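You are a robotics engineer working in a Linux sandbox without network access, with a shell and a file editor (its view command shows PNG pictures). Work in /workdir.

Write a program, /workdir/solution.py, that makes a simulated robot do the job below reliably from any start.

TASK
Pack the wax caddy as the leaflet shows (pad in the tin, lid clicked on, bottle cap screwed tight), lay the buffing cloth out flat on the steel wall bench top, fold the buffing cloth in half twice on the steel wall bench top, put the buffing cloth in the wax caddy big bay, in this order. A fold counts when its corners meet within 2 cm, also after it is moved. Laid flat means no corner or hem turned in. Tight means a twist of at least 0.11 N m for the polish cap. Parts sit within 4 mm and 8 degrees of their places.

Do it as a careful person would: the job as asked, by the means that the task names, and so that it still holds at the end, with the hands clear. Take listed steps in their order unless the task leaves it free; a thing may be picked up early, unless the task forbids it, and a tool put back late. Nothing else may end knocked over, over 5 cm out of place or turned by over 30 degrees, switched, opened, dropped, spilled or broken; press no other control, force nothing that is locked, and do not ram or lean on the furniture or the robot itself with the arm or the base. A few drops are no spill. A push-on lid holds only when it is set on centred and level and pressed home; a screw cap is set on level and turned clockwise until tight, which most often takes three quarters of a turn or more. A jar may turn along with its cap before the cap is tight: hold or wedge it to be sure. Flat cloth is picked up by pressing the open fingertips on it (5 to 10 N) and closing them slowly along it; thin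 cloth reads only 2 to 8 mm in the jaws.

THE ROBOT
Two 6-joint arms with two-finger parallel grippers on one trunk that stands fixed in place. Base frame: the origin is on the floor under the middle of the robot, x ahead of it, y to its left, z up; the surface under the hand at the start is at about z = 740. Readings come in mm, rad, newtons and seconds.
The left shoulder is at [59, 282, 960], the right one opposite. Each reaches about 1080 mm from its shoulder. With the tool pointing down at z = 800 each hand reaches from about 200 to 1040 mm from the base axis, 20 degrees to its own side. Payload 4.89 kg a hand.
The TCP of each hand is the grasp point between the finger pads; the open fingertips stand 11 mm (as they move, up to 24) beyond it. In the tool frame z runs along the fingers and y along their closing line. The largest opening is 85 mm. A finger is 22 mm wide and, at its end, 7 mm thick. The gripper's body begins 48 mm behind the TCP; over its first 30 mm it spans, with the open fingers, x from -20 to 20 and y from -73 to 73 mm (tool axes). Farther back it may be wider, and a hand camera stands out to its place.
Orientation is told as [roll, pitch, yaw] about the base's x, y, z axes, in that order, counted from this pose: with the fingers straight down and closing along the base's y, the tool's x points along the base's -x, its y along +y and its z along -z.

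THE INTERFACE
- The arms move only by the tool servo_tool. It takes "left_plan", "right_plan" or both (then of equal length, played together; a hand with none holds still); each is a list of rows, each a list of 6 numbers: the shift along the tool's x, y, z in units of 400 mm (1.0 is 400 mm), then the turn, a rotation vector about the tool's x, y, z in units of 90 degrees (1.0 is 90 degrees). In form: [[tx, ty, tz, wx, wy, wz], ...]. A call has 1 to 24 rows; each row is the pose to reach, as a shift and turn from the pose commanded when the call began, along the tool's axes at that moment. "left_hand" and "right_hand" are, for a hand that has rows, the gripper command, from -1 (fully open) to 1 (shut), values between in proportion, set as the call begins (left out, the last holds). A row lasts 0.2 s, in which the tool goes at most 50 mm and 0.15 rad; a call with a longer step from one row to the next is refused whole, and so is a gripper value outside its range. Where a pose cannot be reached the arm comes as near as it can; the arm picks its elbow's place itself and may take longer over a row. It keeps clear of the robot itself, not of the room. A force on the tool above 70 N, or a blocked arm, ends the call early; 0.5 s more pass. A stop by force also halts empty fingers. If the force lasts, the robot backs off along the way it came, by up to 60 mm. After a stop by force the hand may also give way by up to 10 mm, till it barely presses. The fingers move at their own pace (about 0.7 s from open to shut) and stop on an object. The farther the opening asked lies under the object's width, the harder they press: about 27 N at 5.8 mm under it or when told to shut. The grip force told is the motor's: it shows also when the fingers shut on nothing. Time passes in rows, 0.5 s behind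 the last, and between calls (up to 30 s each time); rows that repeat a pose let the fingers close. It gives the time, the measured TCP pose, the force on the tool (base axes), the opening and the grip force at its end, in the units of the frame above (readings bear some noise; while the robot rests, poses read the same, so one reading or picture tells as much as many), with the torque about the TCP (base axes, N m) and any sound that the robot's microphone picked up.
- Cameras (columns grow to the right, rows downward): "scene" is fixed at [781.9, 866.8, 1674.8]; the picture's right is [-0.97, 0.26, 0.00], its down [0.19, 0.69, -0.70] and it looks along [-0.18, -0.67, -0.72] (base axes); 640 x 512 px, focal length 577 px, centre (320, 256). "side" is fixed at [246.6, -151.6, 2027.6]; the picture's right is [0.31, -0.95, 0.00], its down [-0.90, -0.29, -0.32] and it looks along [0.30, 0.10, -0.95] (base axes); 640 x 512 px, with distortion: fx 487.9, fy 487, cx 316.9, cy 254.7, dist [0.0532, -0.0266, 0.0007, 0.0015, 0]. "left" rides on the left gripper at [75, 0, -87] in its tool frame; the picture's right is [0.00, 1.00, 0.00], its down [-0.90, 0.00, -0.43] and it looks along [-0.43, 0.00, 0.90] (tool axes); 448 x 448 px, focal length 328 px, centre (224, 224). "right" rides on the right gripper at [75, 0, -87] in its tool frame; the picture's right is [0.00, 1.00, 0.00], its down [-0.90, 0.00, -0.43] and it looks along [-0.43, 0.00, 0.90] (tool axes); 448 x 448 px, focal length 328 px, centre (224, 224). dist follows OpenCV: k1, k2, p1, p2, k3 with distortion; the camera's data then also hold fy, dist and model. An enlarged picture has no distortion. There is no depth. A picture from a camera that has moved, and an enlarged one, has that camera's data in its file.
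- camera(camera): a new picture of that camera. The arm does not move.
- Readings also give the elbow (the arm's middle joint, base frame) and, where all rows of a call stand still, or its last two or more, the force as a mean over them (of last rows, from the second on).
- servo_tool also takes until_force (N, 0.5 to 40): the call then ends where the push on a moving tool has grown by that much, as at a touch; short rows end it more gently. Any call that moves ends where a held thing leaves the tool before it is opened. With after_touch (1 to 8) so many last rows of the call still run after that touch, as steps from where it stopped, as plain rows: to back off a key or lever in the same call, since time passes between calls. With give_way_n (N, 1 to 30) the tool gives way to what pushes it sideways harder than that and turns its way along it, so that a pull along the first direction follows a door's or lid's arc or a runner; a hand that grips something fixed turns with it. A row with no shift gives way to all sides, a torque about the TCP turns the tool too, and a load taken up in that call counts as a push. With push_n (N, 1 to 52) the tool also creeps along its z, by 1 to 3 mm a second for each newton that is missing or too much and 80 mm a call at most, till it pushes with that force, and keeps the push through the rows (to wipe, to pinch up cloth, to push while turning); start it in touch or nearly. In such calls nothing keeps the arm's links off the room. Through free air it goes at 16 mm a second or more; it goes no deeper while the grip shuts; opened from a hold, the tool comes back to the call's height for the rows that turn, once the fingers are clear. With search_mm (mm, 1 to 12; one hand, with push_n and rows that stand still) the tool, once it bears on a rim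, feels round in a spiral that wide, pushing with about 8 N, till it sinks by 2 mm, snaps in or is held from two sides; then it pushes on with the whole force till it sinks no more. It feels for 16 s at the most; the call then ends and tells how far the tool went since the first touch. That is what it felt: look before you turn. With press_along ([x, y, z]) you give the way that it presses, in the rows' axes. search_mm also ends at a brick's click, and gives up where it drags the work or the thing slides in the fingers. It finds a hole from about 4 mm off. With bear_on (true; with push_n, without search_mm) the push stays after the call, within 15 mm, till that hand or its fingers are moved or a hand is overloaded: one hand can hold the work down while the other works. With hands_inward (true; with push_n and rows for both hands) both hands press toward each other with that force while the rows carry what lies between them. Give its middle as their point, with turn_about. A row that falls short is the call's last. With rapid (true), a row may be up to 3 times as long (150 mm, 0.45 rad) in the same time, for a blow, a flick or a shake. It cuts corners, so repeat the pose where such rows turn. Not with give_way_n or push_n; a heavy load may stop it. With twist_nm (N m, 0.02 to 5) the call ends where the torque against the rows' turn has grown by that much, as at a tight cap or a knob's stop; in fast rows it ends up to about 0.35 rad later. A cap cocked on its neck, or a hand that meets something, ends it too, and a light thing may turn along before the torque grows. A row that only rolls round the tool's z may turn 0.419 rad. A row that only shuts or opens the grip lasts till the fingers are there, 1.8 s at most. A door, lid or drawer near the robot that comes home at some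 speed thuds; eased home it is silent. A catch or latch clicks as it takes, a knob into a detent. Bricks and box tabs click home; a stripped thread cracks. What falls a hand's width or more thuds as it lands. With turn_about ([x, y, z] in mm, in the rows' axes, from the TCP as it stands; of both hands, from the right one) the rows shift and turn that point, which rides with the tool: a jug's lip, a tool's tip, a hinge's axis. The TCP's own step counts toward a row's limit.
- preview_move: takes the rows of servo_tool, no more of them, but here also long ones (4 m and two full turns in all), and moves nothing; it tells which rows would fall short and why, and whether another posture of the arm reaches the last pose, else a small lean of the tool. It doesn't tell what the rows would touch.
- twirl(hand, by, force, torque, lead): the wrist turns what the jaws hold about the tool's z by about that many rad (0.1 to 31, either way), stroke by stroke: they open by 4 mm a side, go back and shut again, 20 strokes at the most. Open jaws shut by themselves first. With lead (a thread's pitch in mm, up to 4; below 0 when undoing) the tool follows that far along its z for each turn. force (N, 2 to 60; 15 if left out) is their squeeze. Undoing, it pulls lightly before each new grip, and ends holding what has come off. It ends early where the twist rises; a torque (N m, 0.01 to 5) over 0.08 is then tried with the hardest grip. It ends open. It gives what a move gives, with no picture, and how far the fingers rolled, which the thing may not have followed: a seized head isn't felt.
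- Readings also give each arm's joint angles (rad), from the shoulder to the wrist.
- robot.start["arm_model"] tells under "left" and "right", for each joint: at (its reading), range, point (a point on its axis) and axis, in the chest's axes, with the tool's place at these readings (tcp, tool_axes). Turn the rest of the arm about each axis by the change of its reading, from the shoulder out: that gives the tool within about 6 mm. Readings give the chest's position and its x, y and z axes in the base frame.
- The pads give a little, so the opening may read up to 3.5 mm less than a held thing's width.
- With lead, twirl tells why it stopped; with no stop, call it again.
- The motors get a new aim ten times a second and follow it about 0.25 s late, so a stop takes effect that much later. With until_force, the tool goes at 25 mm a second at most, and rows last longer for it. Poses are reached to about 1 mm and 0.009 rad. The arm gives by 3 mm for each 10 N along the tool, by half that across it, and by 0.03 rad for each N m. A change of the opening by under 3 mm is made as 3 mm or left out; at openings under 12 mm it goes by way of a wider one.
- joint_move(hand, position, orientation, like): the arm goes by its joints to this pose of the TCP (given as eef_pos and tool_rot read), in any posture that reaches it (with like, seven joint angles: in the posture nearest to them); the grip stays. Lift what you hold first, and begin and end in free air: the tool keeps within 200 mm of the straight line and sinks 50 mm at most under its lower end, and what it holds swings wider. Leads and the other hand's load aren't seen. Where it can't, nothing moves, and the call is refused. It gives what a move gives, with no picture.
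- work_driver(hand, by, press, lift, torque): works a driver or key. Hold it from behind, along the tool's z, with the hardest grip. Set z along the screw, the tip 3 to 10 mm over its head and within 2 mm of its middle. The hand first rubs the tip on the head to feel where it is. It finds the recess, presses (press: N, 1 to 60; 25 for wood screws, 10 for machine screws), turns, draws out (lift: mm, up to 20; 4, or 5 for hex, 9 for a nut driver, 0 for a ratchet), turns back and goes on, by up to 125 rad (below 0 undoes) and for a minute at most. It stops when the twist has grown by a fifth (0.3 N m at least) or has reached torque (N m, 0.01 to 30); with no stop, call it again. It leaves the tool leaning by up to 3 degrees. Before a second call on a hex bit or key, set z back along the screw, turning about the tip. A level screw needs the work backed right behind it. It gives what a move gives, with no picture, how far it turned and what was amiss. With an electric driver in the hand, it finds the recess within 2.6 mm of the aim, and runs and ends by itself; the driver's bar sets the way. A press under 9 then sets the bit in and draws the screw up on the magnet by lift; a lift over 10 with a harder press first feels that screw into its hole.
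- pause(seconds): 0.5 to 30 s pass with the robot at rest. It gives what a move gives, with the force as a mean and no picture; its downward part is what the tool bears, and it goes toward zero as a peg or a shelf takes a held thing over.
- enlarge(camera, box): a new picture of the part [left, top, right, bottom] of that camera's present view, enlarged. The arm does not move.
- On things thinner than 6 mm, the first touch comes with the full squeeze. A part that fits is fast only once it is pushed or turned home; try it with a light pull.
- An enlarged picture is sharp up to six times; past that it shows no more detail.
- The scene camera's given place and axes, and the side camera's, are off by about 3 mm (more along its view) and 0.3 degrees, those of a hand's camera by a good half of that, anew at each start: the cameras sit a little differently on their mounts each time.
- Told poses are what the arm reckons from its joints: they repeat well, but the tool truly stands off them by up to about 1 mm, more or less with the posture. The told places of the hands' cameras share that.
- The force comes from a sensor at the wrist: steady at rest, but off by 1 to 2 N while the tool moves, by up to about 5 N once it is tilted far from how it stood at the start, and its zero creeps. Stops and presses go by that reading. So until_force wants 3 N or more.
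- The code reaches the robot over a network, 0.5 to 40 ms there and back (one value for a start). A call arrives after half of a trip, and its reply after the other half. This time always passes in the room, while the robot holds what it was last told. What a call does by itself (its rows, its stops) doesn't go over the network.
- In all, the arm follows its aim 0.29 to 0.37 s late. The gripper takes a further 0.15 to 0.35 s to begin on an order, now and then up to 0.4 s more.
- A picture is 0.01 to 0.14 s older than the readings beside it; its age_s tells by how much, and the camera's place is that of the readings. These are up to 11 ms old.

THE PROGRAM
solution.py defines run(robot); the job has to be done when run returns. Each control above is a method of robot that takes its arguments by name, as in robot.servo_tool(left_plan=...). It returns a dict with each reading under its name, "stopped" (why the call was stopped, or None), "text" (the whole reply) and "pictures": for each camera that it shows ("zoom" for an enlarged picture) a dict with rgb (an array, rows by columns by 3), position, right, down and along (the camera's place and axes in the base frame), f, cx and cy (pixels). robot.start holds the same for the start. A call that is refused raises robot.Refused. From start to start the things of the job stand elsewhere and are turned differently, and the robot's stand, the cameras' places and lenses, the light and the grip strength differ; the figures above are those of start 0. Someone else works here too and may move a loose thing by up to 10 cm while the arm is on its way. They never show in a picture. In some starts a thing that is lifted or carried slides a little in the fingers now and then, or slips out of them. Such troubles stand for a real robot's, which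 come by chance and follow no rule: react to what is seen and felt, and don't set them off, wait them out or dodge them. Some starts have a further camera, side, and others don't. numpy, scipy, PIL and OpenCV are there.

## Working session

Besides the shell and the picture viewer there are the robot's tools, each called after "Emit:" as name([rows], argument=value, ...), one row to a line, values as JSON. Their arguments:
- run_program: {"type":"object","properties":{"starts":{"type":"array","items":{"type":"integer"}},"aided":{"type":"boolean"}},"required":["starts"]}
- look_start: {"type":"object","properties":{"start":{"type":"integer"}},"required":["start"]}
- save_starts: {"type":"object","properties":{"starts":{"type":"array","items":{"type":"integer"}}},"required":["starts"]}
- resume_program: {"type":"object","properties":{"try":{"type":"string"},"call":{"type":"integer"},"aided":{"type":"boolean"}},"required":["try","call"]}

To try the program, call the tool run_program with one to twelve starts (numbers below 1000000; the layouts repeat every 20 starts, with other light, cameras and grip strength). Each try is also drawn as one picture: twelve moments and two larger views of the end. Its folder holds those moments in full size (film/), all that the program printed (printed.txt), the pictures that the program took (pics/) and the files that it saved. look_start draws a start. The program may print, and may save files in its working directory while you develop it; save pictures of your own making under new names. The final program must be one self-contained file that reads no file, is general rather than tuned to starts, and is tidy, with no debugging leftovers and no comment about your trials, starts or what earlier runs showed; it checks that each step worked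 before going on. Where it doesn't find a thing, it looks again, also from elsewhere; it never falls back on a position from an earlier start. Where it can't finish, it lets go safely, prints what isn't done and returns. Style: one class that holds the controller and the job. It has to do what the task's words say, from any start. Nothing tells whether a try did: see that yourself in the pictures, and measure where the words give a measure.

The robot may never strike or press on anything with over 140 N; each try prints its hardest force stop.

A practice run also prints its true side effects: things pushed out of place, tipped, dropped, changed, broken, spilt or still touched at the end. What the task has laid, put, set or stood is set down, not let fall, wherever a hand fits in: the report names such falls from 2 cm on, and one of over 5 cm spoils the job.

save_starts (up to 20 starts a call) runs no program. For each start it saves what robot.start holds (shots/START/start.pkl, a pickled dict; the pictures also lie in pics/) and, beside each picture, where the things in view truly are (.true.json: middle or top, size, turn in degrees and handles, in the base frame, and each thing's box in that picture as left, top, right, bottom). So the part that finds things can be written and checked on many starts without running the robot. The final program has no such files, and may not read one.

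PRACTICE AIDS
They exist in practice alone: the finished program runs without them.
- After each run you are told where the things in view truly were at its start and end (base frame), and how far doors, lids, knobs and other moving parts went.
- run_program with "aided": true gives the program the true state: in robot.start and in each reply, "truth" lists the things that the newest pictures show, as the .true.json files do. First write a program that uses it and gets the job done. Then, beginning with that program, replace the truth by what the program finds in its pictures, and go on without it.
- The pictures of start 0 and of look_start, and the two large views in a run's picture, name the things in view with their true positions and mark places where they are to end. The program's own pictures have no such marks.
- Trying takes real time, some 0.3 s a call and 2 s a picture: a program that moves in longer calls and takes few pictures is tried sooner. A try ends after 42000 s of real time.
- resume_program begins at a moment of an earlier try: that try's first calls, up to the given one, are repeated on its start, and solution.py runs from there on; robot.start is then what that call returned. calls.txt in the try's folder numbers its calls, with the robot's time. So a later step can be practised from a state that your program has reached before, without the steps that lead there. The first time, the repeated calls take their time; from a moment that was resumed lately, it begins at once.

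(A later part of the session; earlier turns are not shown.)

View /workdir/m1.png

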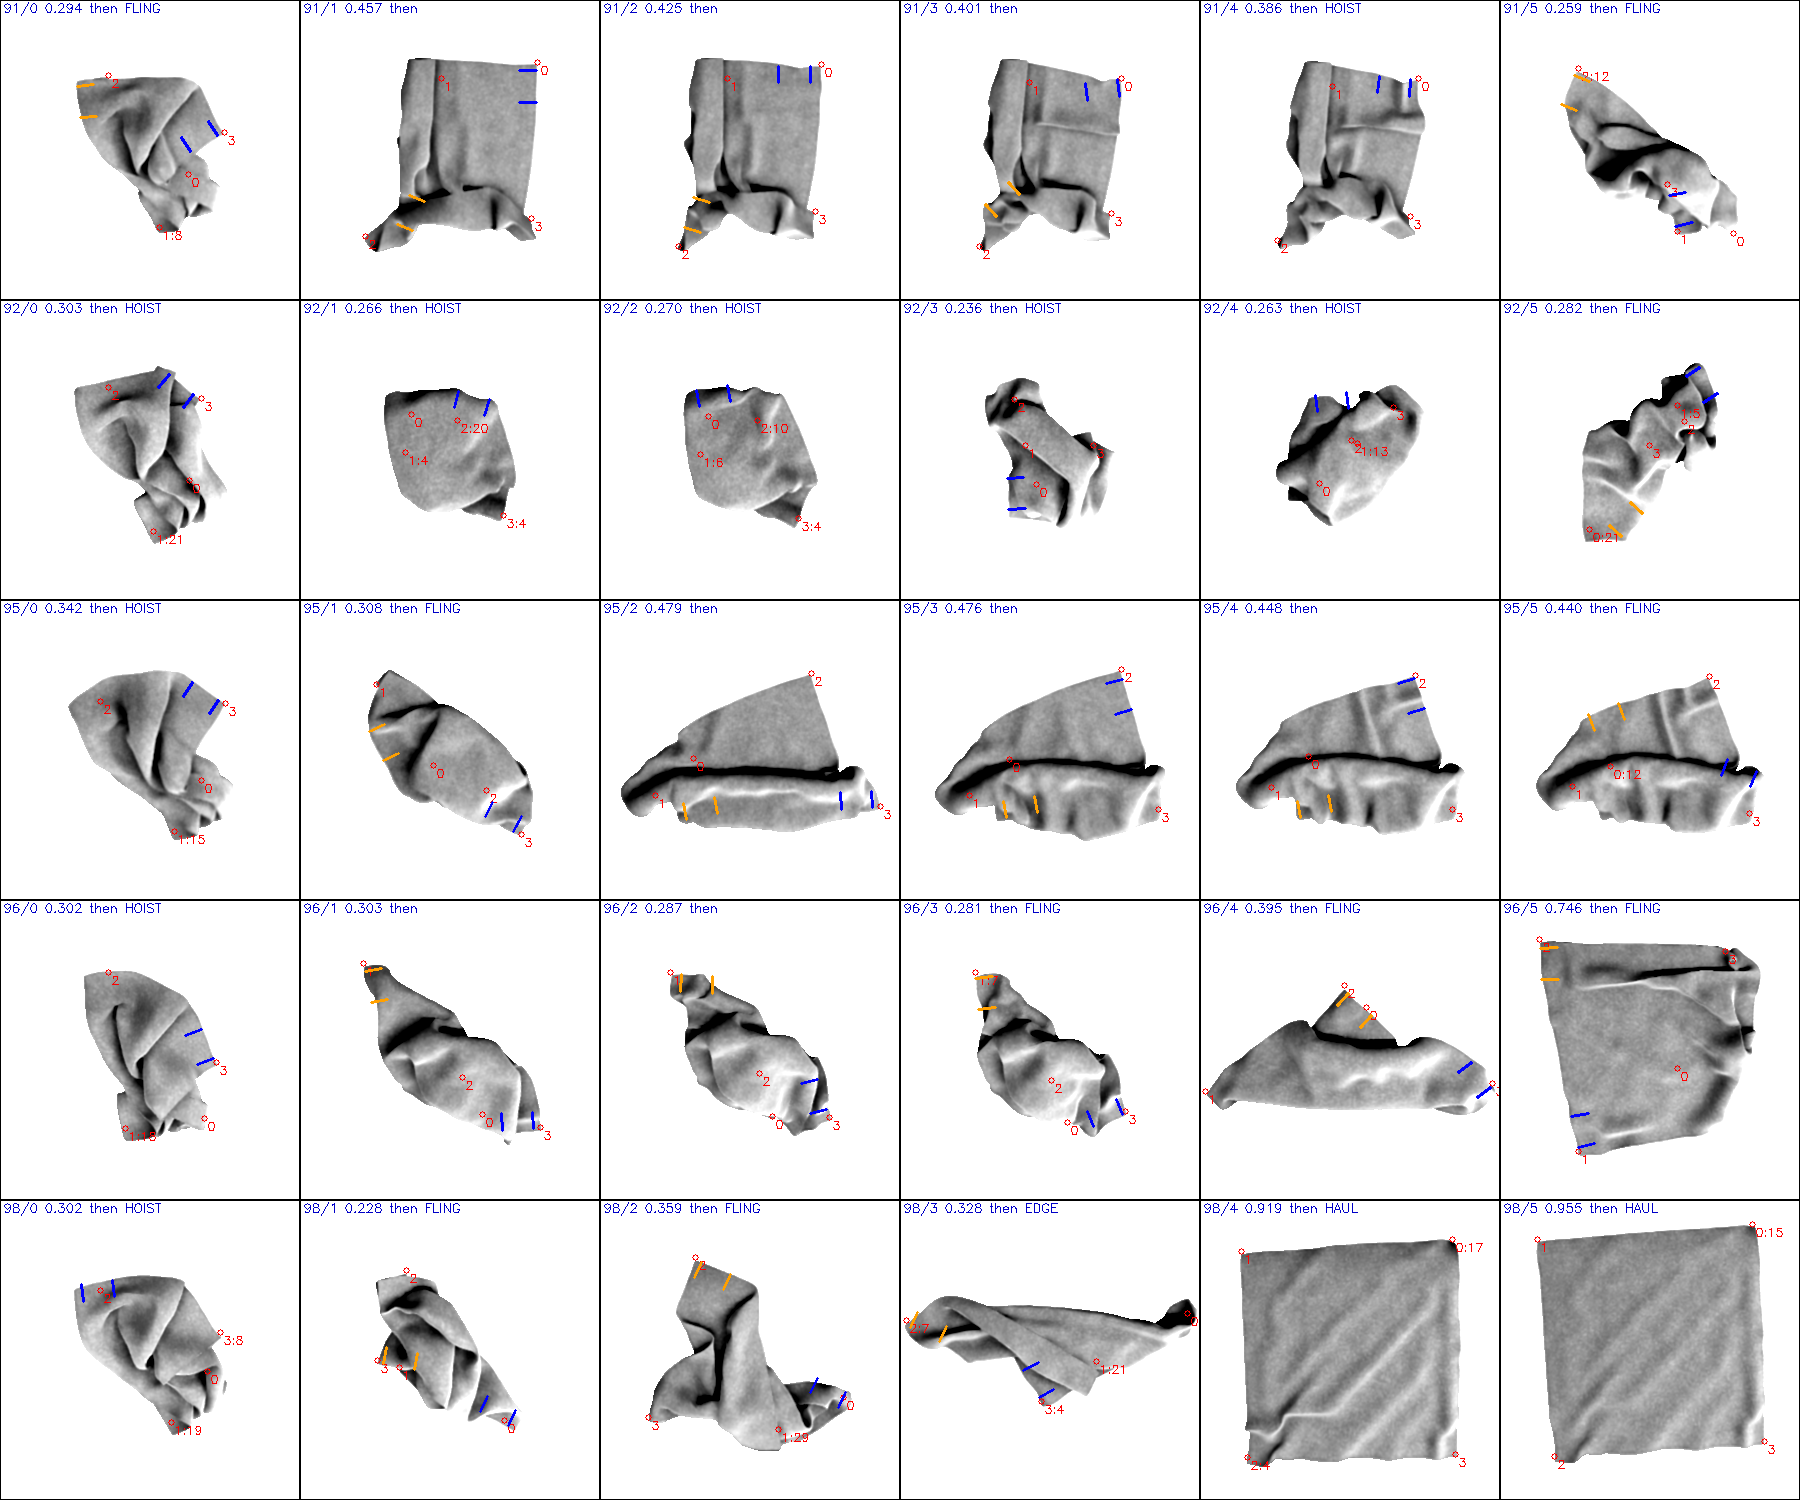

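```bash
cd /workdir && wc -l src/*.py && cat src/00_head.py src/10_motion.py src/20_camera.py
```

```text
   60 src/00_head.py
  189 src/10_motion.py
   81 src/20_camera.py
  157 src/30_scene.py
  285 src/40_pack.py
  134 src/50_outline.py
  257 src/60_cloth.py
  168 src/70_fold.py
   29 src/90_main.py
   82 src/dev.py
 1442 total
from collections import namedtuple

import cv2
import numpy as np
from scipy import ndimage
from scipy.optimize import least_squares
from scipy.spatial.transform import Rotation

HANDS = ("left", "right")
OTHER = {"left": "right", "right": "left"}
SIDE = {"left": 1, "right": -1}
ARM_BASE = {"left": np.array([60.0, 420.0]), "right": np.array([60.0, -420.0])}
PARKED = {"left": (400.0, 540.0), "right": (400.0, -390.0)}
SHOULDER = 960.0
REACH = 800.0
DOWN = np.diag([-1.0, 1.0, -1.0])
LENS = np.array([75.0, 0.0, -87.0])
TABLE = 740.0
QUARTER = np.pi / 2

# bite: how high over its foot the fingertips take a part. well, mouth, seat: where it goes,
# the height at which its foot enters and the height at which it rests. yaw: of the hand there.
Part = namedtuple("Part", "width height bite well mouth seat yaw")
PARTS = {
    "tin": Part(56, 38, 21, "big well", 760, 744, 0.8),
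    "pad": Part(44, 16, 6.5, "big well", 782, 778, 0.8),
    "lid": Part(58, 24, 8, "big well", 782, 775.5, 0.8),
    "bottle": Part(38, 89, 40, "middle well", 760, 744, -QUARTER),
    "cap": Part(25, 17, 4, "middle well", 833, 827, 2.55),
    "brush": Part(27, 76, 32, "small well", 760, 744, -QUARTER),
}
# What a thing shows from above: a circle's radius, the colour in it, and its depth under the top.
CIRCLES = {
    "tin": (26, "yellow", 0), "pad": (21.7, "orange", 0), "filled tin": (26, "orange", 0), "lid": (28.5, "dark", 0),
    "bottle": (18.6, "white", 19), "cap": (12.3, "green", 0), "brush": (12.7, "dark", 6),
    "big well": (29, "bluish", 0), "middle well": (20.2, "bluish", 0), "small well": (14.2, "bluish", 0),
}
# Places in the caddy, from its middle, along its long side and to the left of that.
CADDY = {"big well": (110, 67), "middle well": (110, -10.5), "small well": (110, -75), "bay": (-39, 0)}

EDGE = 401.0  # from the middle of the bay to the near edge of the bench

CLOTH = 297.0
DIAGONALS = np.array([[1, 1], [-1, 1], [-1, -1], [1, -1]]) / np.sqrt(2)
PINCH = 36.0
# The jaws read less than the first with one ply of cloth in them, and more than the second with four.
TWO_PLIES = (2.15, 3.35)
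STEEP = 0.87
INSET = 22.5  # from the open corner to the left fingertips that hold the hem for the second fold
ROUNDS = 30
# A point of the cloth's outline. legs: the ways along the outline from it, anticlockwise and clockwise.
Corner = namedtuple("Corner", "xy legs inward index doubt")
Tip = namedtuple("Tip", "xy blunt height")
# Where a hand can pinch the outline. onward: the way along it toward the other hand.
Hold = namedtuple("Hold", "xy onward doubt at_corner")


class Unfinished(Exception):
    """A step could not be done."""


class WaxKitJob:
    """Controller and job. A pose is [x, y, z, roll, pitch, yaw] in the base frame (mm, rad)."""

    def __init__(self, robot):
        self.robot = robot
        self.state = dict(robot.start)
        self.loose = {}
        self.packed = []
        self.caddy = {}
        self.leaflet = None
        self.cloth = None
        self.work = None
        self.rounds = 0
        self.lens_error = {hand: np.zeros(2) for hand in HANDS}

    # ------------------------------------------------------------------ readings

    def note(self, reply):
        self.state.update(reply)
        return reply

    def pose(self, hand):
        """The measured pose, its yaw counted within the range of the last joint."""
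        roll, pitch, yaw = self.state[hand + "_tool_rot"]
        joints = self.state[hand + "_joint angles"]
        roughly = SIDE[hand] * (joints[-1] - joints[0])
        return np.array([*self.state[hand + "_eef_pos"], roll, pitch, roughly + self.wrap(yaw - roughly)])

    def fingertips(self, hand):
        pose = self.pose(hand)
        return pose[:3] + self.tip(0) * self.axes(pose)[:, 2]

    def force(self, hand):
        return np.array(self.state[hand + "_contact_force"])

    def opening(self, hand):
        return self.state[hand + "_opening"]

    # ------------------------------------------------------------------ geometry

    @staticmethod
    def wrap(angle, period=2 * np.pi):
        return (angle + period / 2) % period - period / 2

    @staticmethod
    def unit(vector):
        return np.asarray(vector, float) / max(np.linalg.norm(vector), 1e-9)

    @staticmethod
    def turned(vectors, angle):
        return np.asarray(vectors, float) @ [[np.cos(angle), np.sin(angle)], [-np.sin(angle), np.cos(angle)]]

    @staticmethod
    def bearing(vector):
        return np.arctan2(vector[1], vector[0])

    @staticmethod
    def axes(pose):
        return Rotation.from_euler("xyz", pose[3:]).as_matrix() @ DOWN

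    @staticmethod
    def at(xy, z, yaw):
        return np.array([xy[0], xy[1], z, 0.0, 0.0, yaw])

    @staticmethod
    def tip(opening):
        """How far the fingertips stand beyond the TCP at this opening."""
        return 24.3 - 57.15 + np.sqrt(57.15 ** 2 - (opening / 2 - 6) ** 2)

    @staticmethod
    def heading(hand, xy):
        """The yaw at which the last joint is in the middle of its range when the hand is at xy."""
        ray = np.asarray(xy[:2]) - ARM_BASE[hand]
        return np.arctan2(ray[1], ray[0]) + SIDE[hand] * np.arcsin(min(1.0, 134 / np.linalg.norm(ray)))

    @staticmethod
    def stretch(hand, xy):
        return np.linalg.norm(np.asarray(xy[:2]) - ARM_BASE[hand])

    def span(self, hand, pose):
        """How far the end of the forearm is from the shoulder in this pose; the straight arm spans 817 mm."""
        fingers = self.axes(pose)[:, 2]
        wrist = pose[:3] - 242 * fingers
        across = np.array([*self.turned([0, 1], self.heading(hand, wrist)), 0])
        arm = wrist - 100 * self.unit(np.cross(fingers, across)) - [*ARM_BASE[hand], SHOULDER]
        return np.linalg.norm(arm - (arm @ across) * across)

    def reachable(self, hand, pose):
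        """The pose, drawn toward the arm's base if it lies too far out."""
        pose = np.array(pose, float)
        while self.span(hand, pose) > 800:
            pose[:2] += 3 * self.unit(ARM_BASE[hand] - pose[:2])
        return pose

    # -------------------------------------------------------------------- motion

    def play(self, tracks, grips=None, slips=3, **options):
        """Runs equally long lists of poses, one for each hand that moves; goes on after so many slips from a hand."""
        for hand, width in (grips or {}).items():
            options[hand + "_hand"] = float(np.clip(1 - width / 42.5, -1, 1))
        done, total = 0, len(next(iter(tracks.values())))
        while True:
            starts = {hand: self.pose(hand) for hand in tracks}
            count = min(24, total - done)
            while count > 1 and any(abs(t[done + count - 1][5] - starts[h][5]) > 3.0 for h, t in tracks.items()):
                count -= 1
            for hand, track in tracks.items():
                back = self.axes(starts[hand]).T
                options[hand + "_plan"] = [
                    [*map(float, back @ (pose[:3] - starts[hand][:3]) / 400),
                     *map(float, Rotation.from_matrix(back @ self.axes(pose)).as_rotvec() / QUARTER)]
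                    for pose in track[done:done + count]]
            reply = self.note(self.robot.servo_tool(**options))
            if slips and "left the tool" in (reply["stopped"] or ""):
                self.say("slip stop")  # dev
                slips -= 1
                done += int(np.argmin(sum(np.linalg.norm((np.array(track[done:done + count]) - self.pose(hand))[:, :3], axis=1)
                                          for hand, track in tracks.items())))
            elif done + count == total or reply["stopped"]:
                return reply
            else:
                done += count
            tracks = self.bridged(tracks, done, options.get("rapid", False))
            total = len(next(iter(tracks.values())))

    def bridged(self, tracks, done, rapid):
        """The tracks with rows added where a hand lags too far behind its next row."""
        rows = self.between({h: self.pose(h) for h in tracks}, {h: t[done] for h, t in tracks.items()},
                            140 if rapid else 48, 0.42 if rapid else 0.14)
        return {hand: track[:done] + rows[hand] + track[done + 1:] for hand, track in tracks.items()}

    @staticmethod
    def between(starts, ends, step, turn):
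        count = max(max(np.linalg.norm((ends[h] - starts[h])[:3]) / step,
                        np.linalg.norm((ends[h] - starts[h])[3:]) / turn) for h in starts)
        count = max(1, int(np.ceil(count)))
        return {h: list(np.linspace(starts[h], ends[h], count + 1)[1:]) for h in starts}

    def follow(self, paths, step=45.0, turn=0.14, hold=0, grips=None, **options):
        """Moves one or both hands through their waypoints in straight lines."""
        tracks = {hand: [] for hand in paths}
        last = {hand: self.pose(hand) for hand in paths}
        for index in range(max(map(len, paths.values()))):
            ends = {hand: self.reachable(hand, path[min(index, len(path) - 1)]) for hand, path in paths.items()}
            for hand, rows in self.between(last, ends, step, turn).items():
                tracks[hand] += rows
            last = ends
        return self.play({h: t + [t[-1]] * hold for h, t in tracks.items()}, grips, **options)

    def move(self, hand, *poses, grip=None, **options):
        return self.follow({hand: poses}, grips=None if grip is None else {hand: grip}, **options)

    def fly(self, paths, grips=None):
        """A brisk move of empty hands through free air."""
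        return self.follow(paths, step=90.0, turn=0.36, hold=1, grips=grips, rapid=True)

    def stand(self, grips, rows=1, **options):
        """Sets the grip of hands that stand still."""
        return self.play({hand: [self.pose(hand)] * rows for hand in grips}, grips, **options)

    def raised(self, hand, z):
        pose = self.pose(hand)
        pose[2] = max(pose[2], z)
        return pose

    def detour(self, hand, goal, z):
        """Waypoints up to height z, round the leaflet and on to the goal."""
        start = self.raised(hand, z)
        over = np.array([*goal[:2], max(z, goal[2]), *goal[3:]])
        way = [start, over, goal]
        if self.leaflet is not None and abs(start[1] - goal[1]) > 30:
            front, (right, left) = self.leaflet[:, 0].min() - 75, self.leaflet[:, 1]
            if min(start[1], goal[1]) < left + 100 and max(start[1], goal[1]) > right - 100:
                way[1:1] = [np.array([min(pose[0], front), *pose[1:]]) for pose in (start, over)]
        kept = [self.pose(hand)]
        for pose in way[:-1]:
            if min(np.abs(pose - other).max() for other in (kept[-1], goal)) > 3:
                kept.append(pose)
        return kept[1:] + [goal]

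    def travel(self, hand, goal, grip=None):
        """Takes an empty hand over everything that stands on the bench."""
        self.fly({hand: self.detour(hand, goal, 890)}, None if grip is None else {hand: grip})

    def park(self, hand):
        goal = self.at(PARKED[hand], 1040, 0.0)
        if np.linalg.norm((self.pose(hand) - goal)[:3]) > 20:
            self.travel(hand, goal)

    # ------------------------------------------------------------------- cameras

    def picture(self, hand, around=None, half=None):
        """A hand camera's whole view, the open fingers blanked; or half (mm) each side of a point, enlarged."""
        if around is None:
            pic = self.note(self.robot.camera(camera=hand))["pictures"][hand]
            image = pic["rgb"].astype(np.float32)
            image[262:, :125] = image[262:, 325:] = image[425:] = np.nan
            return {**pic, "image": image}
        pose = self.pose(hand)
        axes = self.axes(pose)
        lens = {"position": pose[:3] + axes @ LENS, "right": axes[:, 1], "down": axes @ [-0.902, 0, -0.431],
                "along": axes @ [-0.431, 0, 0.902], "f": 328, "cx": 224, "cy": 224}
        size = np.clip(half * 328 / ((np.asarray(around) - lens["position"]) @ lens["along"]), 38, 223)
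        middle = np.clip(self.project(lens, around), size, 448 - size)
        box = [int(round(edge)) for edge in (*(middle - size), *(middle + size))]
        pic = self.note(self.robot.enlarge(camera=hand, box=box))["pictures"]["zoom"]
        return {**pic, "image": pic["rgb"].astype(np.float32)}

    def eye(self, xy, height, offset=(0, 0), yaw=0.0):
        """The pose in which the camera, so high over the bench and so far aside, sees xy clear of the fingers."""
        pose = np.array([0, 0, 0, -np.arctan2(offset[1], height), 0.235 + np.arctan2(offset[0], height), yaw])
        pose[:3] = [*(xy + self.turned(offset, yaw)), TABLE + height] - self.axes(pose) @ LENS
        return pose

    def vantage(self, hand, xy, height, offset=(0, 0)):
        """Like eye, but from as much nearer to the arm's base as its reach needs."""
        while self.span(hand, self.eye(xy, height, offset)) > 790 and np.linalg.norm(offset) < 400:
            offset = offset + 10 * self.unit(ARM_BASE[hand] - xy - offset)
        return self.eye(xy, height, offset)

    def overhead(self, xy, z, yaw):
        """The upright pose in which the camera stands over a point of the level z."""
        return self.at(xy + self.turned([LENS[0] - 10, 0], yaw), z + 190 + LENS[2], yaw)

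    @staticmethod
    def project(pic, points):
        """Pixel coordinates (column, row) of points of the base frame."""
        ray = np.asarray(points, float) - pic["position"]
        depth = np.maximum(ray @ pic["along"], 1e-3)
        return np.stack([pic["cx"] + pic["f"] * (ray @ pic["right"]) / depth,
                         pic["cy"] + pic["f"] * (ray @ pic["down"]) / depth], -1) - 0.5

    @staticmethod
    def grid(low, high, pitch):
        return np.moveaxis(np.mgrid[low[0]:high[0]:pitch, low[1]:high[1]:pitch], 0, -1)

    def sample(self, pic, points, z):
        """The colours at these points of the level z; NaN where the picture does not show them."""
        pixels = self.project(pic, np.concatenate([points, np.full((*points.shape[:-1], 1), z)], -1))
        return cv2.remap(pic["image"], pixels.astype(np.float32), None, cv2.INTER_LINEAR, borderValue=[np.nan] * 3)

    @staticmethod
    def tint(colours, name):
        """How clearly colours are of this kind: 0.5 is the border, 0 and 1 are sure."""
        red, green, blue = np.moveaxis(colours, -1, 0)
        top = np.maximum(np.maximum(red, green), blue) + 10
        excess = {
            "yellow": lambda: np.minimum(np.minimum(red, green) - blue - 0.18 * top, green - 0.7 * red) / top,
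            "orange": lambda: np.minimum(red - blue - 0.45 * top, 0.75 * red - green) / top,
            "green": lambda: (green - np.maximum(red, blue)) / top - 0.08,
            "blue": lambda: np.minimum(blue - red - 0.2 * top, green - red) / top,
            "purple": lambda: (np.minimum(red, blue) - green) * 3 / (red + green + blue + 30) - 0.17,
            "bluish": lambda: (blue - red) / top + 0.02,
            "dark": lambda: np.minimum((150 - top) / 400, np.minimum(red - green, red - blue) / top + 0.15),
            "white": lambda: np.minimum((top - 125) / 400, np.minimum(red, blue) / top - 0.54),
        }[name]()
        return np.clip(0.5 + 5 * excess, 0, 1)

    @staticmethod
    def mean_seen(layers, fewest=1):
        """The mean over the views that show a point; 0 where too few of them do."""
        seen = np.isfinite(layers).sum(0)
        return np.nansum(layers, 0) / np.maximum(seen, 1) * (seen >= fewest)

    @staticmethod
    def outline(mask):
        """The border of the largest patch of a mask, as array indices."""
        borders = cv2.findContours(mask.astype(np.uint8), cv2.RETR_EXTERNAL, cv2.CHAIN_APPROX_NONE)[0]
        return max(borders, key=cv2.contourArea)[:, 0, ::-1] if borders else np.zeros((0, 2), int)
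```

```bash
cd /workdir && cat src/30_scene.py src/40_pack.py
```

```text
    # ------------------------------------------------- finding the parts and the caddy

    @staticmethod
    def roundness(colours, radius):
        """For each point of a plan, how much of the circle round it (radius in cells) is an edge."""
        shade = cv2.GaussianBlur(np.log(colours + 25), (0, 0), 0.8)
        along_x, along_y = np.gradient(shade, axis=(0, 1))
        strength = (along_x ** 2 + along_y ** 2).sum(-1) + 0.004
        fields = [(along_x ** 2 - along_y ** 2).sum(-1) / strength, 2 * (along_x * along_y).sum(-1) / strength]
        x, y = np.mgrid[-int(radius + 4):int(radius + 4) + 1, -int(radius + 4):int(radius + 4) + 1]
        ring = np.exp(-(np.hypot(x, y) - radius) ** 2 / 2)
        kernels = [ring * wave(2 * np.arctan2(y, x)) / ring.sum() for wave in (np.cos, np.sin)]
        return sum(cv2.filter2D(np.nan_to_num(field), -1, kernel) for field, kernel in zip(fields, kernels))

    def likeness(self, pic, name, points, z, pitch):
        """For each point, how well the circle of this thing, seen at height z, fits there."""
        radius, colour = CIRCLES[name][:2]
        colours = self.sample(pic, points, z)
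        size = 2 * int(0.55 * radius / pitch) + 1
        inside = cv2.blur(np.nan_to_num(self.tint(colours, colour)), (size, size))
        hidden = cv2.blur(np.isnan(colours[..., 0]).astype(np.float32), (2 * size, 2 * size)) > 0.12
        return np.where(hidden, np.nan, self.roundness(colours, radius / pitch) * inside)

    def find_part(self, views, name, low, high):
        """Where several views agree that the part stands, or None."""
        points = self.grid(low, high, 1.8)
        z = TABLE + PARTS[name].height - CIRCLES[name][2]
        score = self.mean_seen([self.likeness(pic, name, points, z, 1.8) for pic in views], 2)
        for other, xy in self.loose.items():
            if other != name:
                score[np.linalg.norm(points - xy, axis=-1) < PARTS[other].width / 2 + 12] = 0
        back = self.turned(self.unit(self.leaflet[1] - self.leaflet[0]), -QUARTER)
        score[((points - self.leaflet[0]) @ back > 0) & (points[..., 1] < self.leaflet[1, 1] + 20)] = 0
        self.last = score, points  # dev
        return points.reshape(-1, 2)[score.argmax()] if score.max() > (0.28 if name == "bottle" else 0.4) else None

    def find_caddy(self, views):
        points = self.grid((300, -750), (1050, 50), 2.0)
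        blue = self.mean_seen([self.tint(self.sample(pic, points, 770), "blue") for pic in views])
        border = points[tuple(self.outline(cv2.blur(blue, (3, 3)) > 0.6).T)]
        if len(border) < 300:
            return False
        middle, sides, angle = cv2.minAreaRect(border.astype(np.float32))
        self.last = sides  # dev
        angle = self.wrap(np.radians(angle) + QUARTER * (sides[0] < sides[1]), np.pi)
        if np.abs(np.sort(sides) - (222, 300)).max() > 14:
            return False
        self.caddy = {name: middle + self.turned(place, angle) for name, place in CADDY.items()}
        return True

    def find_leaflet(self, views):
        """The lower edge of the leaflet: a line 420 mm long on the bench, brighter behind than before."""
        best = 0.3
        for angle in np.radians(np.arange(-16, 17, 2)):
            points = self.turned(self.grid((-230, -600), (230, 600), 3.0), angle) + (800, 0)
            steps = []
            for pic in views:
                colours = self.sample(pic, points, TABLE + 1)
                behind, before = np.roll(colours, -2, 0), np.roll(colours, 2, 0)
                rise = np.log((behind[..., 0] + 25) / (before[..., 0] + 25))
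                steps.append(np.tanh(8 * rise) * self.tint(behind, "white"))
            score = cv2.blur(self.mean_seen(steps, 2), (140, 2))[4:-4, 70:-70]
            if score.max() > best:
                best, middle = score.max(), points[4:-4, 70:-70].reshape(-1, 2)[score.argmax()]
                self.leaflet = middle + self.turned([[0, -210], [0, 210]], angle)
        self.last = best  # dev
        return best > 0.3

    def find_heap(self, views):
        points = self.grid((200, -600), (1050, 700), 2.0)
        purple = self.mean_seen([self.tint(self.sample(pic, points, TABLE + 10), "purple") for pic in views])
        border = points[tuple(self.outline(purple > 0.4).T)]
        if len(border) > 100:
            self.cloth = border
        return len(border) > 100

    def fit_circle(self, pic, name, xy, z):
        """The middle and radius of the thing's circle near xy in a close picture, or None."""
        radius = CIRCLES[name][0]
        points = self.grid(xy - radius - 22, xy + radius + 22, 0.7)
        score = np.nan_to_num(self.likeness(pic, name, points, z, 0.7))
        score[np.linalg.norm(points - xy, axis=-1) > 16] = 0
        self.last = score.max()  # dev
        if score.max() < 0.15:
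            return None
        circle = np.array([*points.reshape(-1, 2)[score.argmax()], radius])
        rays = np.stack([wave(np.linspace(0, 2 * np.pi, 120, endpoint=False)) for wave in (np.cos, np.sin)], -1)
        for band in (1.8, 1.0):
            radii = circle[2] + np.arange(-band - 0.6, band + 0.6, 0.1)
            shade = np.log(self.sample(pic, circle[:2] + rays[:, None] * radii[:, None], z) + 25)
            slope = np.linalg.norm(ndimage.gaussian_filter(shade, (0.7, 1.5, 0), (0, 1, 0)), axis=-1)[:, 6:-6]
            seen = np.isfinite(slope).all(1)
            edge = circle[:2] + rays[seen] * radii[6:-6][slope[seen].argmax(1), None]
            circle = least_squares(lambda c: np.linalg.norm(edge - c[:2], axis=1) - c[2], circle,
                                   loss="cauchy", f_scale=0.2).x
        return circle

    def centre(self, hand, name, xy, top):
        """Measures where a round thing under the hand's camera is; None if it is not there."""
        self.note(self.robot.pause(seconds=0.5))
        z = top - CIRCLES[name][2]
        circle = self.fit_circle(self.picture(hand, [*xy, z], 52), name, xy, z)
        self.log("centre", name, xy, circle, round(float(self.last), 2), self.true_at(name))  # dev
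        if circle is None:
            return None
        return circle[:2] - self.turned(self.lens_error[hand], self.pose(hand)[5])

    def calibrate(self):
        """Finds how the right camera sits: its error changes sign when the hand turns half round."""
        seen = []
        for yaw in (QUARTER, -QUARTER):
            self.travel("right", self.overhead(self.caddy["middle well"], 760, yaw))
            seen.append(self.centre("right", "middle well", self.caddy["middle well"], 760))
        if any(xy is None for xy in seen) or np.linalg.norm(seen[0] - seen[1]) > 12:
            return False
        self.lens_error["right"] += self.turned((seen[0] - seen[1]) / 2, -QUARTER)
        self.shift_caddy((seen[0] + seen[1]) / 2 - self.caddy["middle well"])
        return True

    def shift_caddy(self, shift):
        self.caddy = {name: xy + shift for name, xy in self.caddy.items()}

    def survey(self, names):
        """Looks over the whole bench with both hand cameras for the fixed things and these parts."""
        for height in (520, 470, 580):
            self.fly({hand: self.detour(hand, self.at(PARKED[hand], 1100, 0.0), 900) for hand in HANDS},
                     dict.fromkeys(HANDS, 85))
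            views = []
            for x, y in ((420, 480), (680, 480), (680, 320), (420, 320), (420, 140), (680, 140)):
                self.fly({"left": [self.eye((x, y), height, (-40, 0))],
                          "right": [self.eye((x, y - 530), height, (-40, 0))]})
                views += [self.picture(hand) for hand in HANDS]
            if self.find_caddy(views) and self.find_leaflet(views) and self.find_heap(views):
                break
        else:
            raise Unfinished("the caddy, the leaflet or the cloth was not found")
        for name in names:
            self.update_part(views, name, (230, -560), (920, 640))
        self.log("survey", self.caddy["bay"], self.leaflet.ravel(), self.loose)  # dev

    def update_part(self, views, name, low, high):
        xy = self.find_part(views, name, low, high)
        self.loose.pop(name, None)
        if xy is not None:
            self.loose[name] = xy

    def look_again(self, hand, name):
        """Looks from three sides for a part that is not where it was thought to be."""
        self.say("look again " + name, [hand])  # dev
        xy = self.loose[name]
        views = []
        for offset in ((-170, 0), (-70, -110), (-70, 110)):
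            self.travel(hand, self.eye(xy, 440, offset), 85)
            views.append(self.picture(hand))
        self.update_part(views, name, xy - 200, xy + 200)
        self.log("found", self.loose.get(name), self.T.get(TRUE[name]))  # dev

    # ------------------------------------------------------------ handling parts

    def obstacles(self, skip=None):
        """Upright cylinders (x, y, radius, top) round what stands on the bench."""
        found = [[*xy, PARTS[name].width / 2, TABLE + PARTS[name].height]
                 for name, xy in self.loose.items() if name != skip]
        found += [[*self.caddy[part.well], part.width / 2, part.seat + part.height]
                  for part in map(PARTS.get, self.packed)]
        found += [[*xy, 8, TABLE + 35] for xy in self.cloth[::8] if skip != "cloth"]
        found += [[*(self.caddy["bay"] + (x, y)), 8, 770]
                  for x in range(-105, 186, 29) for y in range(-105, 106, 21) if abs(x) > 104 or abs(y) > 104]
        back = self.turned(self.unit(self.leaflet[1] - self.leaflet[0]), -QUARTER)
        found += [[*(foot + back * depth), 8, TABLE + 20 + depth * 2.75]
                  for foot in np.linspace(*self.leaflet, 30) for depth in range(0, 100, 12)]
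        return np.array(found)

    def gaps(self, pose, opening, obstacles, load=None):
        """The level and the upright gaps between the parts of an upright hand and the obstacles."""
        hand = [[0, 0, 42, 48], [-80, 0, 28, 62], [42, 0, 22, 62], [0, 0, 65, 150]]
        for side in (-1, 1):
            hand += [[0, side * (opening / 2 + 2), 11, -24], [0, side * (opening / 2 + 13), 14, 12],
                     [0, side * (40 + opening / 6), 20, 35]]
        if load:
            hand.append([0, 0, PARTS[load].width / 2, -self.grip_height(load, 0)])
        hand = np.array(hand, float)
        apart = np.linalg.norm(pose[:2] + self.turned(hand[:, None, :2], pose[5]) - obstacles[:, :2], axis=2)
        return apart - hand[:, 2:3] - obstacles[:, 2], pose[2] + hand[:, 3:] - obstacles[:, 3]

    def free_pose(self, hand, pose_at, opening, skip, wish):
        """Of the poses that pose_at gives for each yaw, one that is clear, in reach and near the wished yaw."""
        obstacles = self.obstacles(skip)

        def merit(pose):
            return (min(25, np.maximum(*self.gaps(pose, opening, obstacles)).min()) - 3 * abs(pose[5] - wish)
                    - max(0, self.stretch(hand, pose) - REACH - 30)
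                    - 100 * max(0, abs(pose[5] - self.heading(hand, pose)) - 2.6))
        return max((pose_at(yaw) for yaw in np.radians(np.arange(-135, 136, 15))), key=merit)

    def holds(self, hand, name):
        return abs(self.opening(hand) - PARTS[name].width + 2) < 4.5

    def grip_height(self, name, foot):
        return foot + PARTS[name].bite + self.tip(PARTS[name].width)

    def pick(self, hand, name):
        """Takes a part from where it was last seen; False if it is not there or not held."""
        part = PARTS[name]
        top, opening = TABLE + part.height, part.width + 16
        wish = -QUARTER if hand == "right" else self.heading(hand, self.loose[name])
        view = self.free_pose(hand, lambda yaw: self.overhead(self.loose[name], top, yaw), opening, name, wish)
        self.travel(hand, view, opening)
        xy = self.centre(hand, name, self.loose[name], top)
        if xy is None:
            return False
        self.loose[name] = xy
        height = self.grip_height(name, TABLE)
        grasp = self.free_pose(hand, lambda yaw: self.at(xy, height, yaw), opening, name, view[5])
        self.move(hand, self.at(xy, view[2], grasp[5]), self.at(xy, top + 15 + self.tip(opening), grasp[5]), hold=1)
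        z = top - CIRCLES[name][2]
        if self.fit_circle(self.picture(hand, [*xy, z], 52), name, xy, z) is None:
            return False
        self.move(hand, grasp, step=5, until_force=5)
        if self.pose(hand)[2] > grasp[2] + 5:
            return False
        self.stand({hand: 0})
        self.say("gripped " + name + self.in_hand(hand, name), [hand])  # dev
        if self.holds(hand, name):
            self.move(hand, self.raised(hand, grasp[2] + 14), step=10)
        else:
            self.stand({hand: opening})
        return self.holds(hand, name)

    def carry(self, hand, name, goal):
        """Brings the held part to the goal, no higher than what is in the way asks; False if it is lost."""
        corners = [self.pose(hand), *self.detour(hand, goal, 0)]
        path = np.array([row for start, end in zip(corners, corners[1:])
                         for row in [start, *self.between({hand: start}, {hand: end}, 30, 0.3)[hand][:-1]]] + [goal])
        obstacles = self.obstacles(name)
        needed = []
        for pose in path:
            level, upright = self.gaps(self.at(pose, 0, pose[5]), PARTS[name].width, obstacles, name)
            needed.append(np.max(18 - upright[level < 18], initial=self.grip_height(name, TABLE + 14)))
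        needed[-1] = max(needed[-1], goal[2])
        rows = np.arange(len(path))
        path[:, 2] = (np.array(needed) - 20 * np.maximum(0, np.abs(rows - rows[:, None]) - 1)).max(1)
        reply = self.move(hand, *path, goal, step=40, turn=0.32, hold=1, rapid=True, slips=0)
        self.say("carried %s top %d" % (name, path[:, 2].max()), [hand])  # dev
        self.loose[name] = self.pose(hand)[:2]
        return self.holds(hand, name) and not reply["stopped"]

    def lower(self, hand, pose):
        """Sinks gently toward the pose till the held part bears; tells how far above the pose that is."""
        self.move(hand, pose - [0, 0, 3, 0, 0, 0], step=2.5, until_force=4)
        self.say("lowered gap %.1f" % (self.pose(hand)[2] - pose[2]), [hand])  # dev
        return self.pose(hand)[2] - pose[2]

    def let_go(self, hand, name, margin=6):
        """Takes the load off the held part, opens a little and rises."""
        load = self.force(hand)[2]
        if load > 6:
            self.move(hand, self.pose(hand) + [0, 0, 0.3 * (load - 3), 0, 0, 0])
        self.stand({hand: PARTS[name].width + margin})
        self.move(hand, self.pose(hand) + [0, 0, PARTS[name].height - PARTS[name].bite + 12, 0, 0, 0], step=15)

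    def free_spot(self, name):
        """A clear place on the bench that both hands reach."""
        obstacles = self.obstacles(name)

        def merit(xy):
            gap = (np.linalg.norm(obstacles[:, :2] - xy, axis=1) - obstacles[:, 2]).min()
            return (min(gap, 115) - 0.05 * np.linalg.norm(xy - self.loose[name]) - max(0, 340 - xy[0])
                    - sum(max(0, self.stretch(hand, xy) - REACH + 110) for hand in HANDS))
        return max(self.caddy["bay"] + self.grid((-270, 215), (60, 520), 15).reshape(-1, 2), key=merit)

    def set_down(self, hand, name):
        """Stands the held part on a clear place of the bench."""
        spot = self.free_spot(name)
        rest = self.free_pose(hand, lambda yaw: self.at(spot, self.grip_height(name, TABLE), yaw),
                              PARTS[name].width + 10, name, self.pose(hand)[5])
        if self.carry(hand, name, rest + [0, 0, 16, 0, 0, 0]):
            self.lower(hand, rest)
            self.let_go(hand, name, 10)
        elif self.holds(hand, name):
            raise Unfinished(f"the hand was stopped while it carried the {name}")
        else:
            self.look_again(hand, name)

    def uncover(self, xy):
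        """Draws the cloth a little away from a point."""
        middle = self.cloth.mean(0)
        away = self.unit(middle - xy)
        yaw = self.wrap(self.bearing(away), np.pi)
        self.park("right")
        if self.pinch({"left": (middle + 15 * away, yaw)}, [20]):
            self.move("left", self.raised("left", 785), self.at(middle + 80 * away, 785, yaw), step=15)
            self.stand({"left": 45})
        self.move("left", self.raised("left", 880))

    def fetch(self, name):
        """Ends with the part in the right hand; the left one brings it nearer if need be."""
        pulls = 0
        for _ in range(10):
            if name not in self.loose:
                self.survey([name])
            xy = self.loose.get(name, self.cloth.mean(0) - 100)
            covered = np.linalg.norm(self.cloth - xy, axis=1).min() < PARTS[name].width / 2 + 2
            if pulls < 2 and (covered or name not in self.loose):
                self.log("uncover", name, xy)  # dev
                self.uncover(xy)
                self.loose.pop(name, None)
                pulls += 1
            if name not in self.loose:
                continue
            hand = "right" if self.stretch("right", xy) < REACH else "left"
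            self.park(OTHER[hand])
            if not self.pick(hand, name):
                self.look_again(hand, name)
            elif hand == "left":
                self.set_down(hand, name)
            else:
                return
        raise Unfinished(f"the {name} could not be found or picked up")

    # ------------------------------------------------------------------- packing

    def sag(self, name):
        """How far the held part has slid down in the fingers, felt on the floor of the bay."""
        floor = self.at(self.caddy["bay"], self.grip_height(name, 744), self.pose("right")[5])
        if not self.carry("right", name, floor + [0, 0, 18, 0, 0, 0]):
            return 0.0
        sag = self.lower("right", floor)
        self.move("right", self.pose("right") + [0, 0, 25, 0, 0, 0], step=15)
        return max(0.0, sag)

    def insert(self, name):
        """Puts the part that the right hand holds into its seat and keeps hold of it."""
        part = PARTS[name]
        below = {"pad": "tin", "lid": "filled tin", "cap": "bottle"}.get(name, part.well)
        depth = part.mouth - part.seat
        sag, seated = (self.sag(name), 3) if name in ("lid", "cap") else (0, max(9, depth - 3.5))
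        for _ in range(2):
            if not (self.holds("right", name)
                    and self.carry("right", name, self.overhead(self.caddy[part.well], part.mouth, -QUARTER))):
                return False
            xy = self.centre("right", below, self.caddy[part.well], part.mouth)
            if xy is None:
                return False
            self.shift_caddy(xy - self.caddy[part.well])
            seat = self.at(xy, self.grip_height(name, part.seat) + sag, part.yaw)
            view = self.pose("right")
            self.move("right", self.at(view, view[2], part.yaw), self.at(xy, view[2], part.yaw),
                      seat + [0, 0, depth + 14, 0, 0, 0], step=30, turn=0.3, hold=1, rapid=True)
            gap = self.lower("right", seat)
            if gap < seated or not self.holds("right", name):
                return self.holds("right", name)
            self.play({"right": [self.pose("right")] * 2}, push_n=10, search_mm=4)
            self.say("searched gap %.1f" % (self.pose("right")[2] - seat[2]), ["right"])  # dev
            if self.pose("right")[2] - seat[2] < np.clip(gap - depth + 5, 3, seated):
                return self.holds("right", name)
            if name == "cap":
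                self.move("right", self.pose("right") + [0, 0, 1, 0, 0, 0.2])
            self.move("right", self.raised("right", seat[2] + depth + 20), step=8)
        return False

    def sits(self, name):
        """Tells whether the part is seen in its place."""
        part = PARTS[name]
        top = part.seat + part.height
        self.fly({"right": [self.raised("right", 880), self.at(self.caddy[part.well] - (0, 65), 880, self.pose("right")[5]),
                            self.overhead(self.caddy[part.well], top, -QUARTER)]})
        xy = self.centre("right", name, self.caddy[part.well], top)
        return xy is not None and np.linalg.norm(xy - self.caddy[part.well]) < 7

    def pack(self, name):
        for _ in range(4):
            self.fetch(name)
            if not self.insert(name):
                if self.holds("right", name):
                    self.set_down("right", name)
                    self.survey([name])
                else:
                    self.look_again("right", name)
                continue
            if name == "cap":
                self.screw(self.pose("right")[5] - self.heading("right", self.pose("right")) + 2.6, 7)
            self.let_go("right", name)
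            if self.sits(name):
                self.packed.append(name)
                del self.loose[name]
                return
            self.look_again("right", name)
        raise Unfinished(f"the {name} would not go into its place")

    def touch_top(self, name, top, yaw):
        """Rests the shut fingertips of the right hand on the top of a packed part."""
        xy, view = self.caddy[PARTS[name].well], self.pose("right")
        self.fly({"right": [self.at(view, max(view[2], top + 45), yaw), self.at(xy, top + 45, yaw)]}, {"right": 0})
        self.move("right", self.at(xy, top + 33, yaw))
        self.move("right", self.at(xy, top + 20, yaw), step=2.5, until_force=4)

    def press_lid(self):
        """Presses the lid till it clicks; a lid that takes the hardest push and lies low is home too."""
        self.touch_top("lid", 800, PARTS["lid"].yaw)
        for push in (30, 48):
            clicked = "heard: snap" in self.stand({"right": 0}, rows=6, push_n=push)["text"]
            self.say("pressed lid", ["right"])  # dev
            if clicked:
                break
        low = self.pose("right")[2] < 824
        self.move("right", self.raised("right", 860), step=10)
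        if not (clicked or low):
            raise Unfinished("the lid did not click on")

    def screw(self, by, push):
        """Turns the pressing right hand clockwise, easing off what pushes it sideways; gives the twist."""
        ease = np.clip(0.15 * self.force("right")[:2], -1.5, 1.5)
        self.move("right", self.pose("right") + [*ease, 0, 0, 0, -by], push_n=push)
        self.log("screwed %.2f" % self.pose("right")[5], self.state["right_wrist_torque"][2], self.force("right"))  # dev
        return self.state["right_wrist_torque"][2]

    def tighten_cap(self):
        """Turns the started cap with the fingertips, whose push keeps the bottle from turning along."""
        for _ in range(3):
            self.touch_top("cap", 841, self.heading("right", self.caddy["middle well"]) + 2.7)
            self.stand({"right": 0}, rows=3, push_n=48)
            twists = [0.0]
            while len(twists) < 14 and sum(twists[-2:]) < 0.36:
                twists.append(self.screw(0.41, 48))
            self.move("right", self.raised("right", 890), step=10)
            if sum(twists[-2:]) >= 0.36:
                return
        raise Unfinished("the cap did not come tight")

    def pack_caddy(self):
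        self.survey(PARTS)
        if not self.calibrate():
            self.survey([])
            self.calibrate()
        for name in PARTS:
            self.pack(name)
            if name == "lid":
                self.press_lid()
            if name == "cap":
                self.tighten_cap()
```

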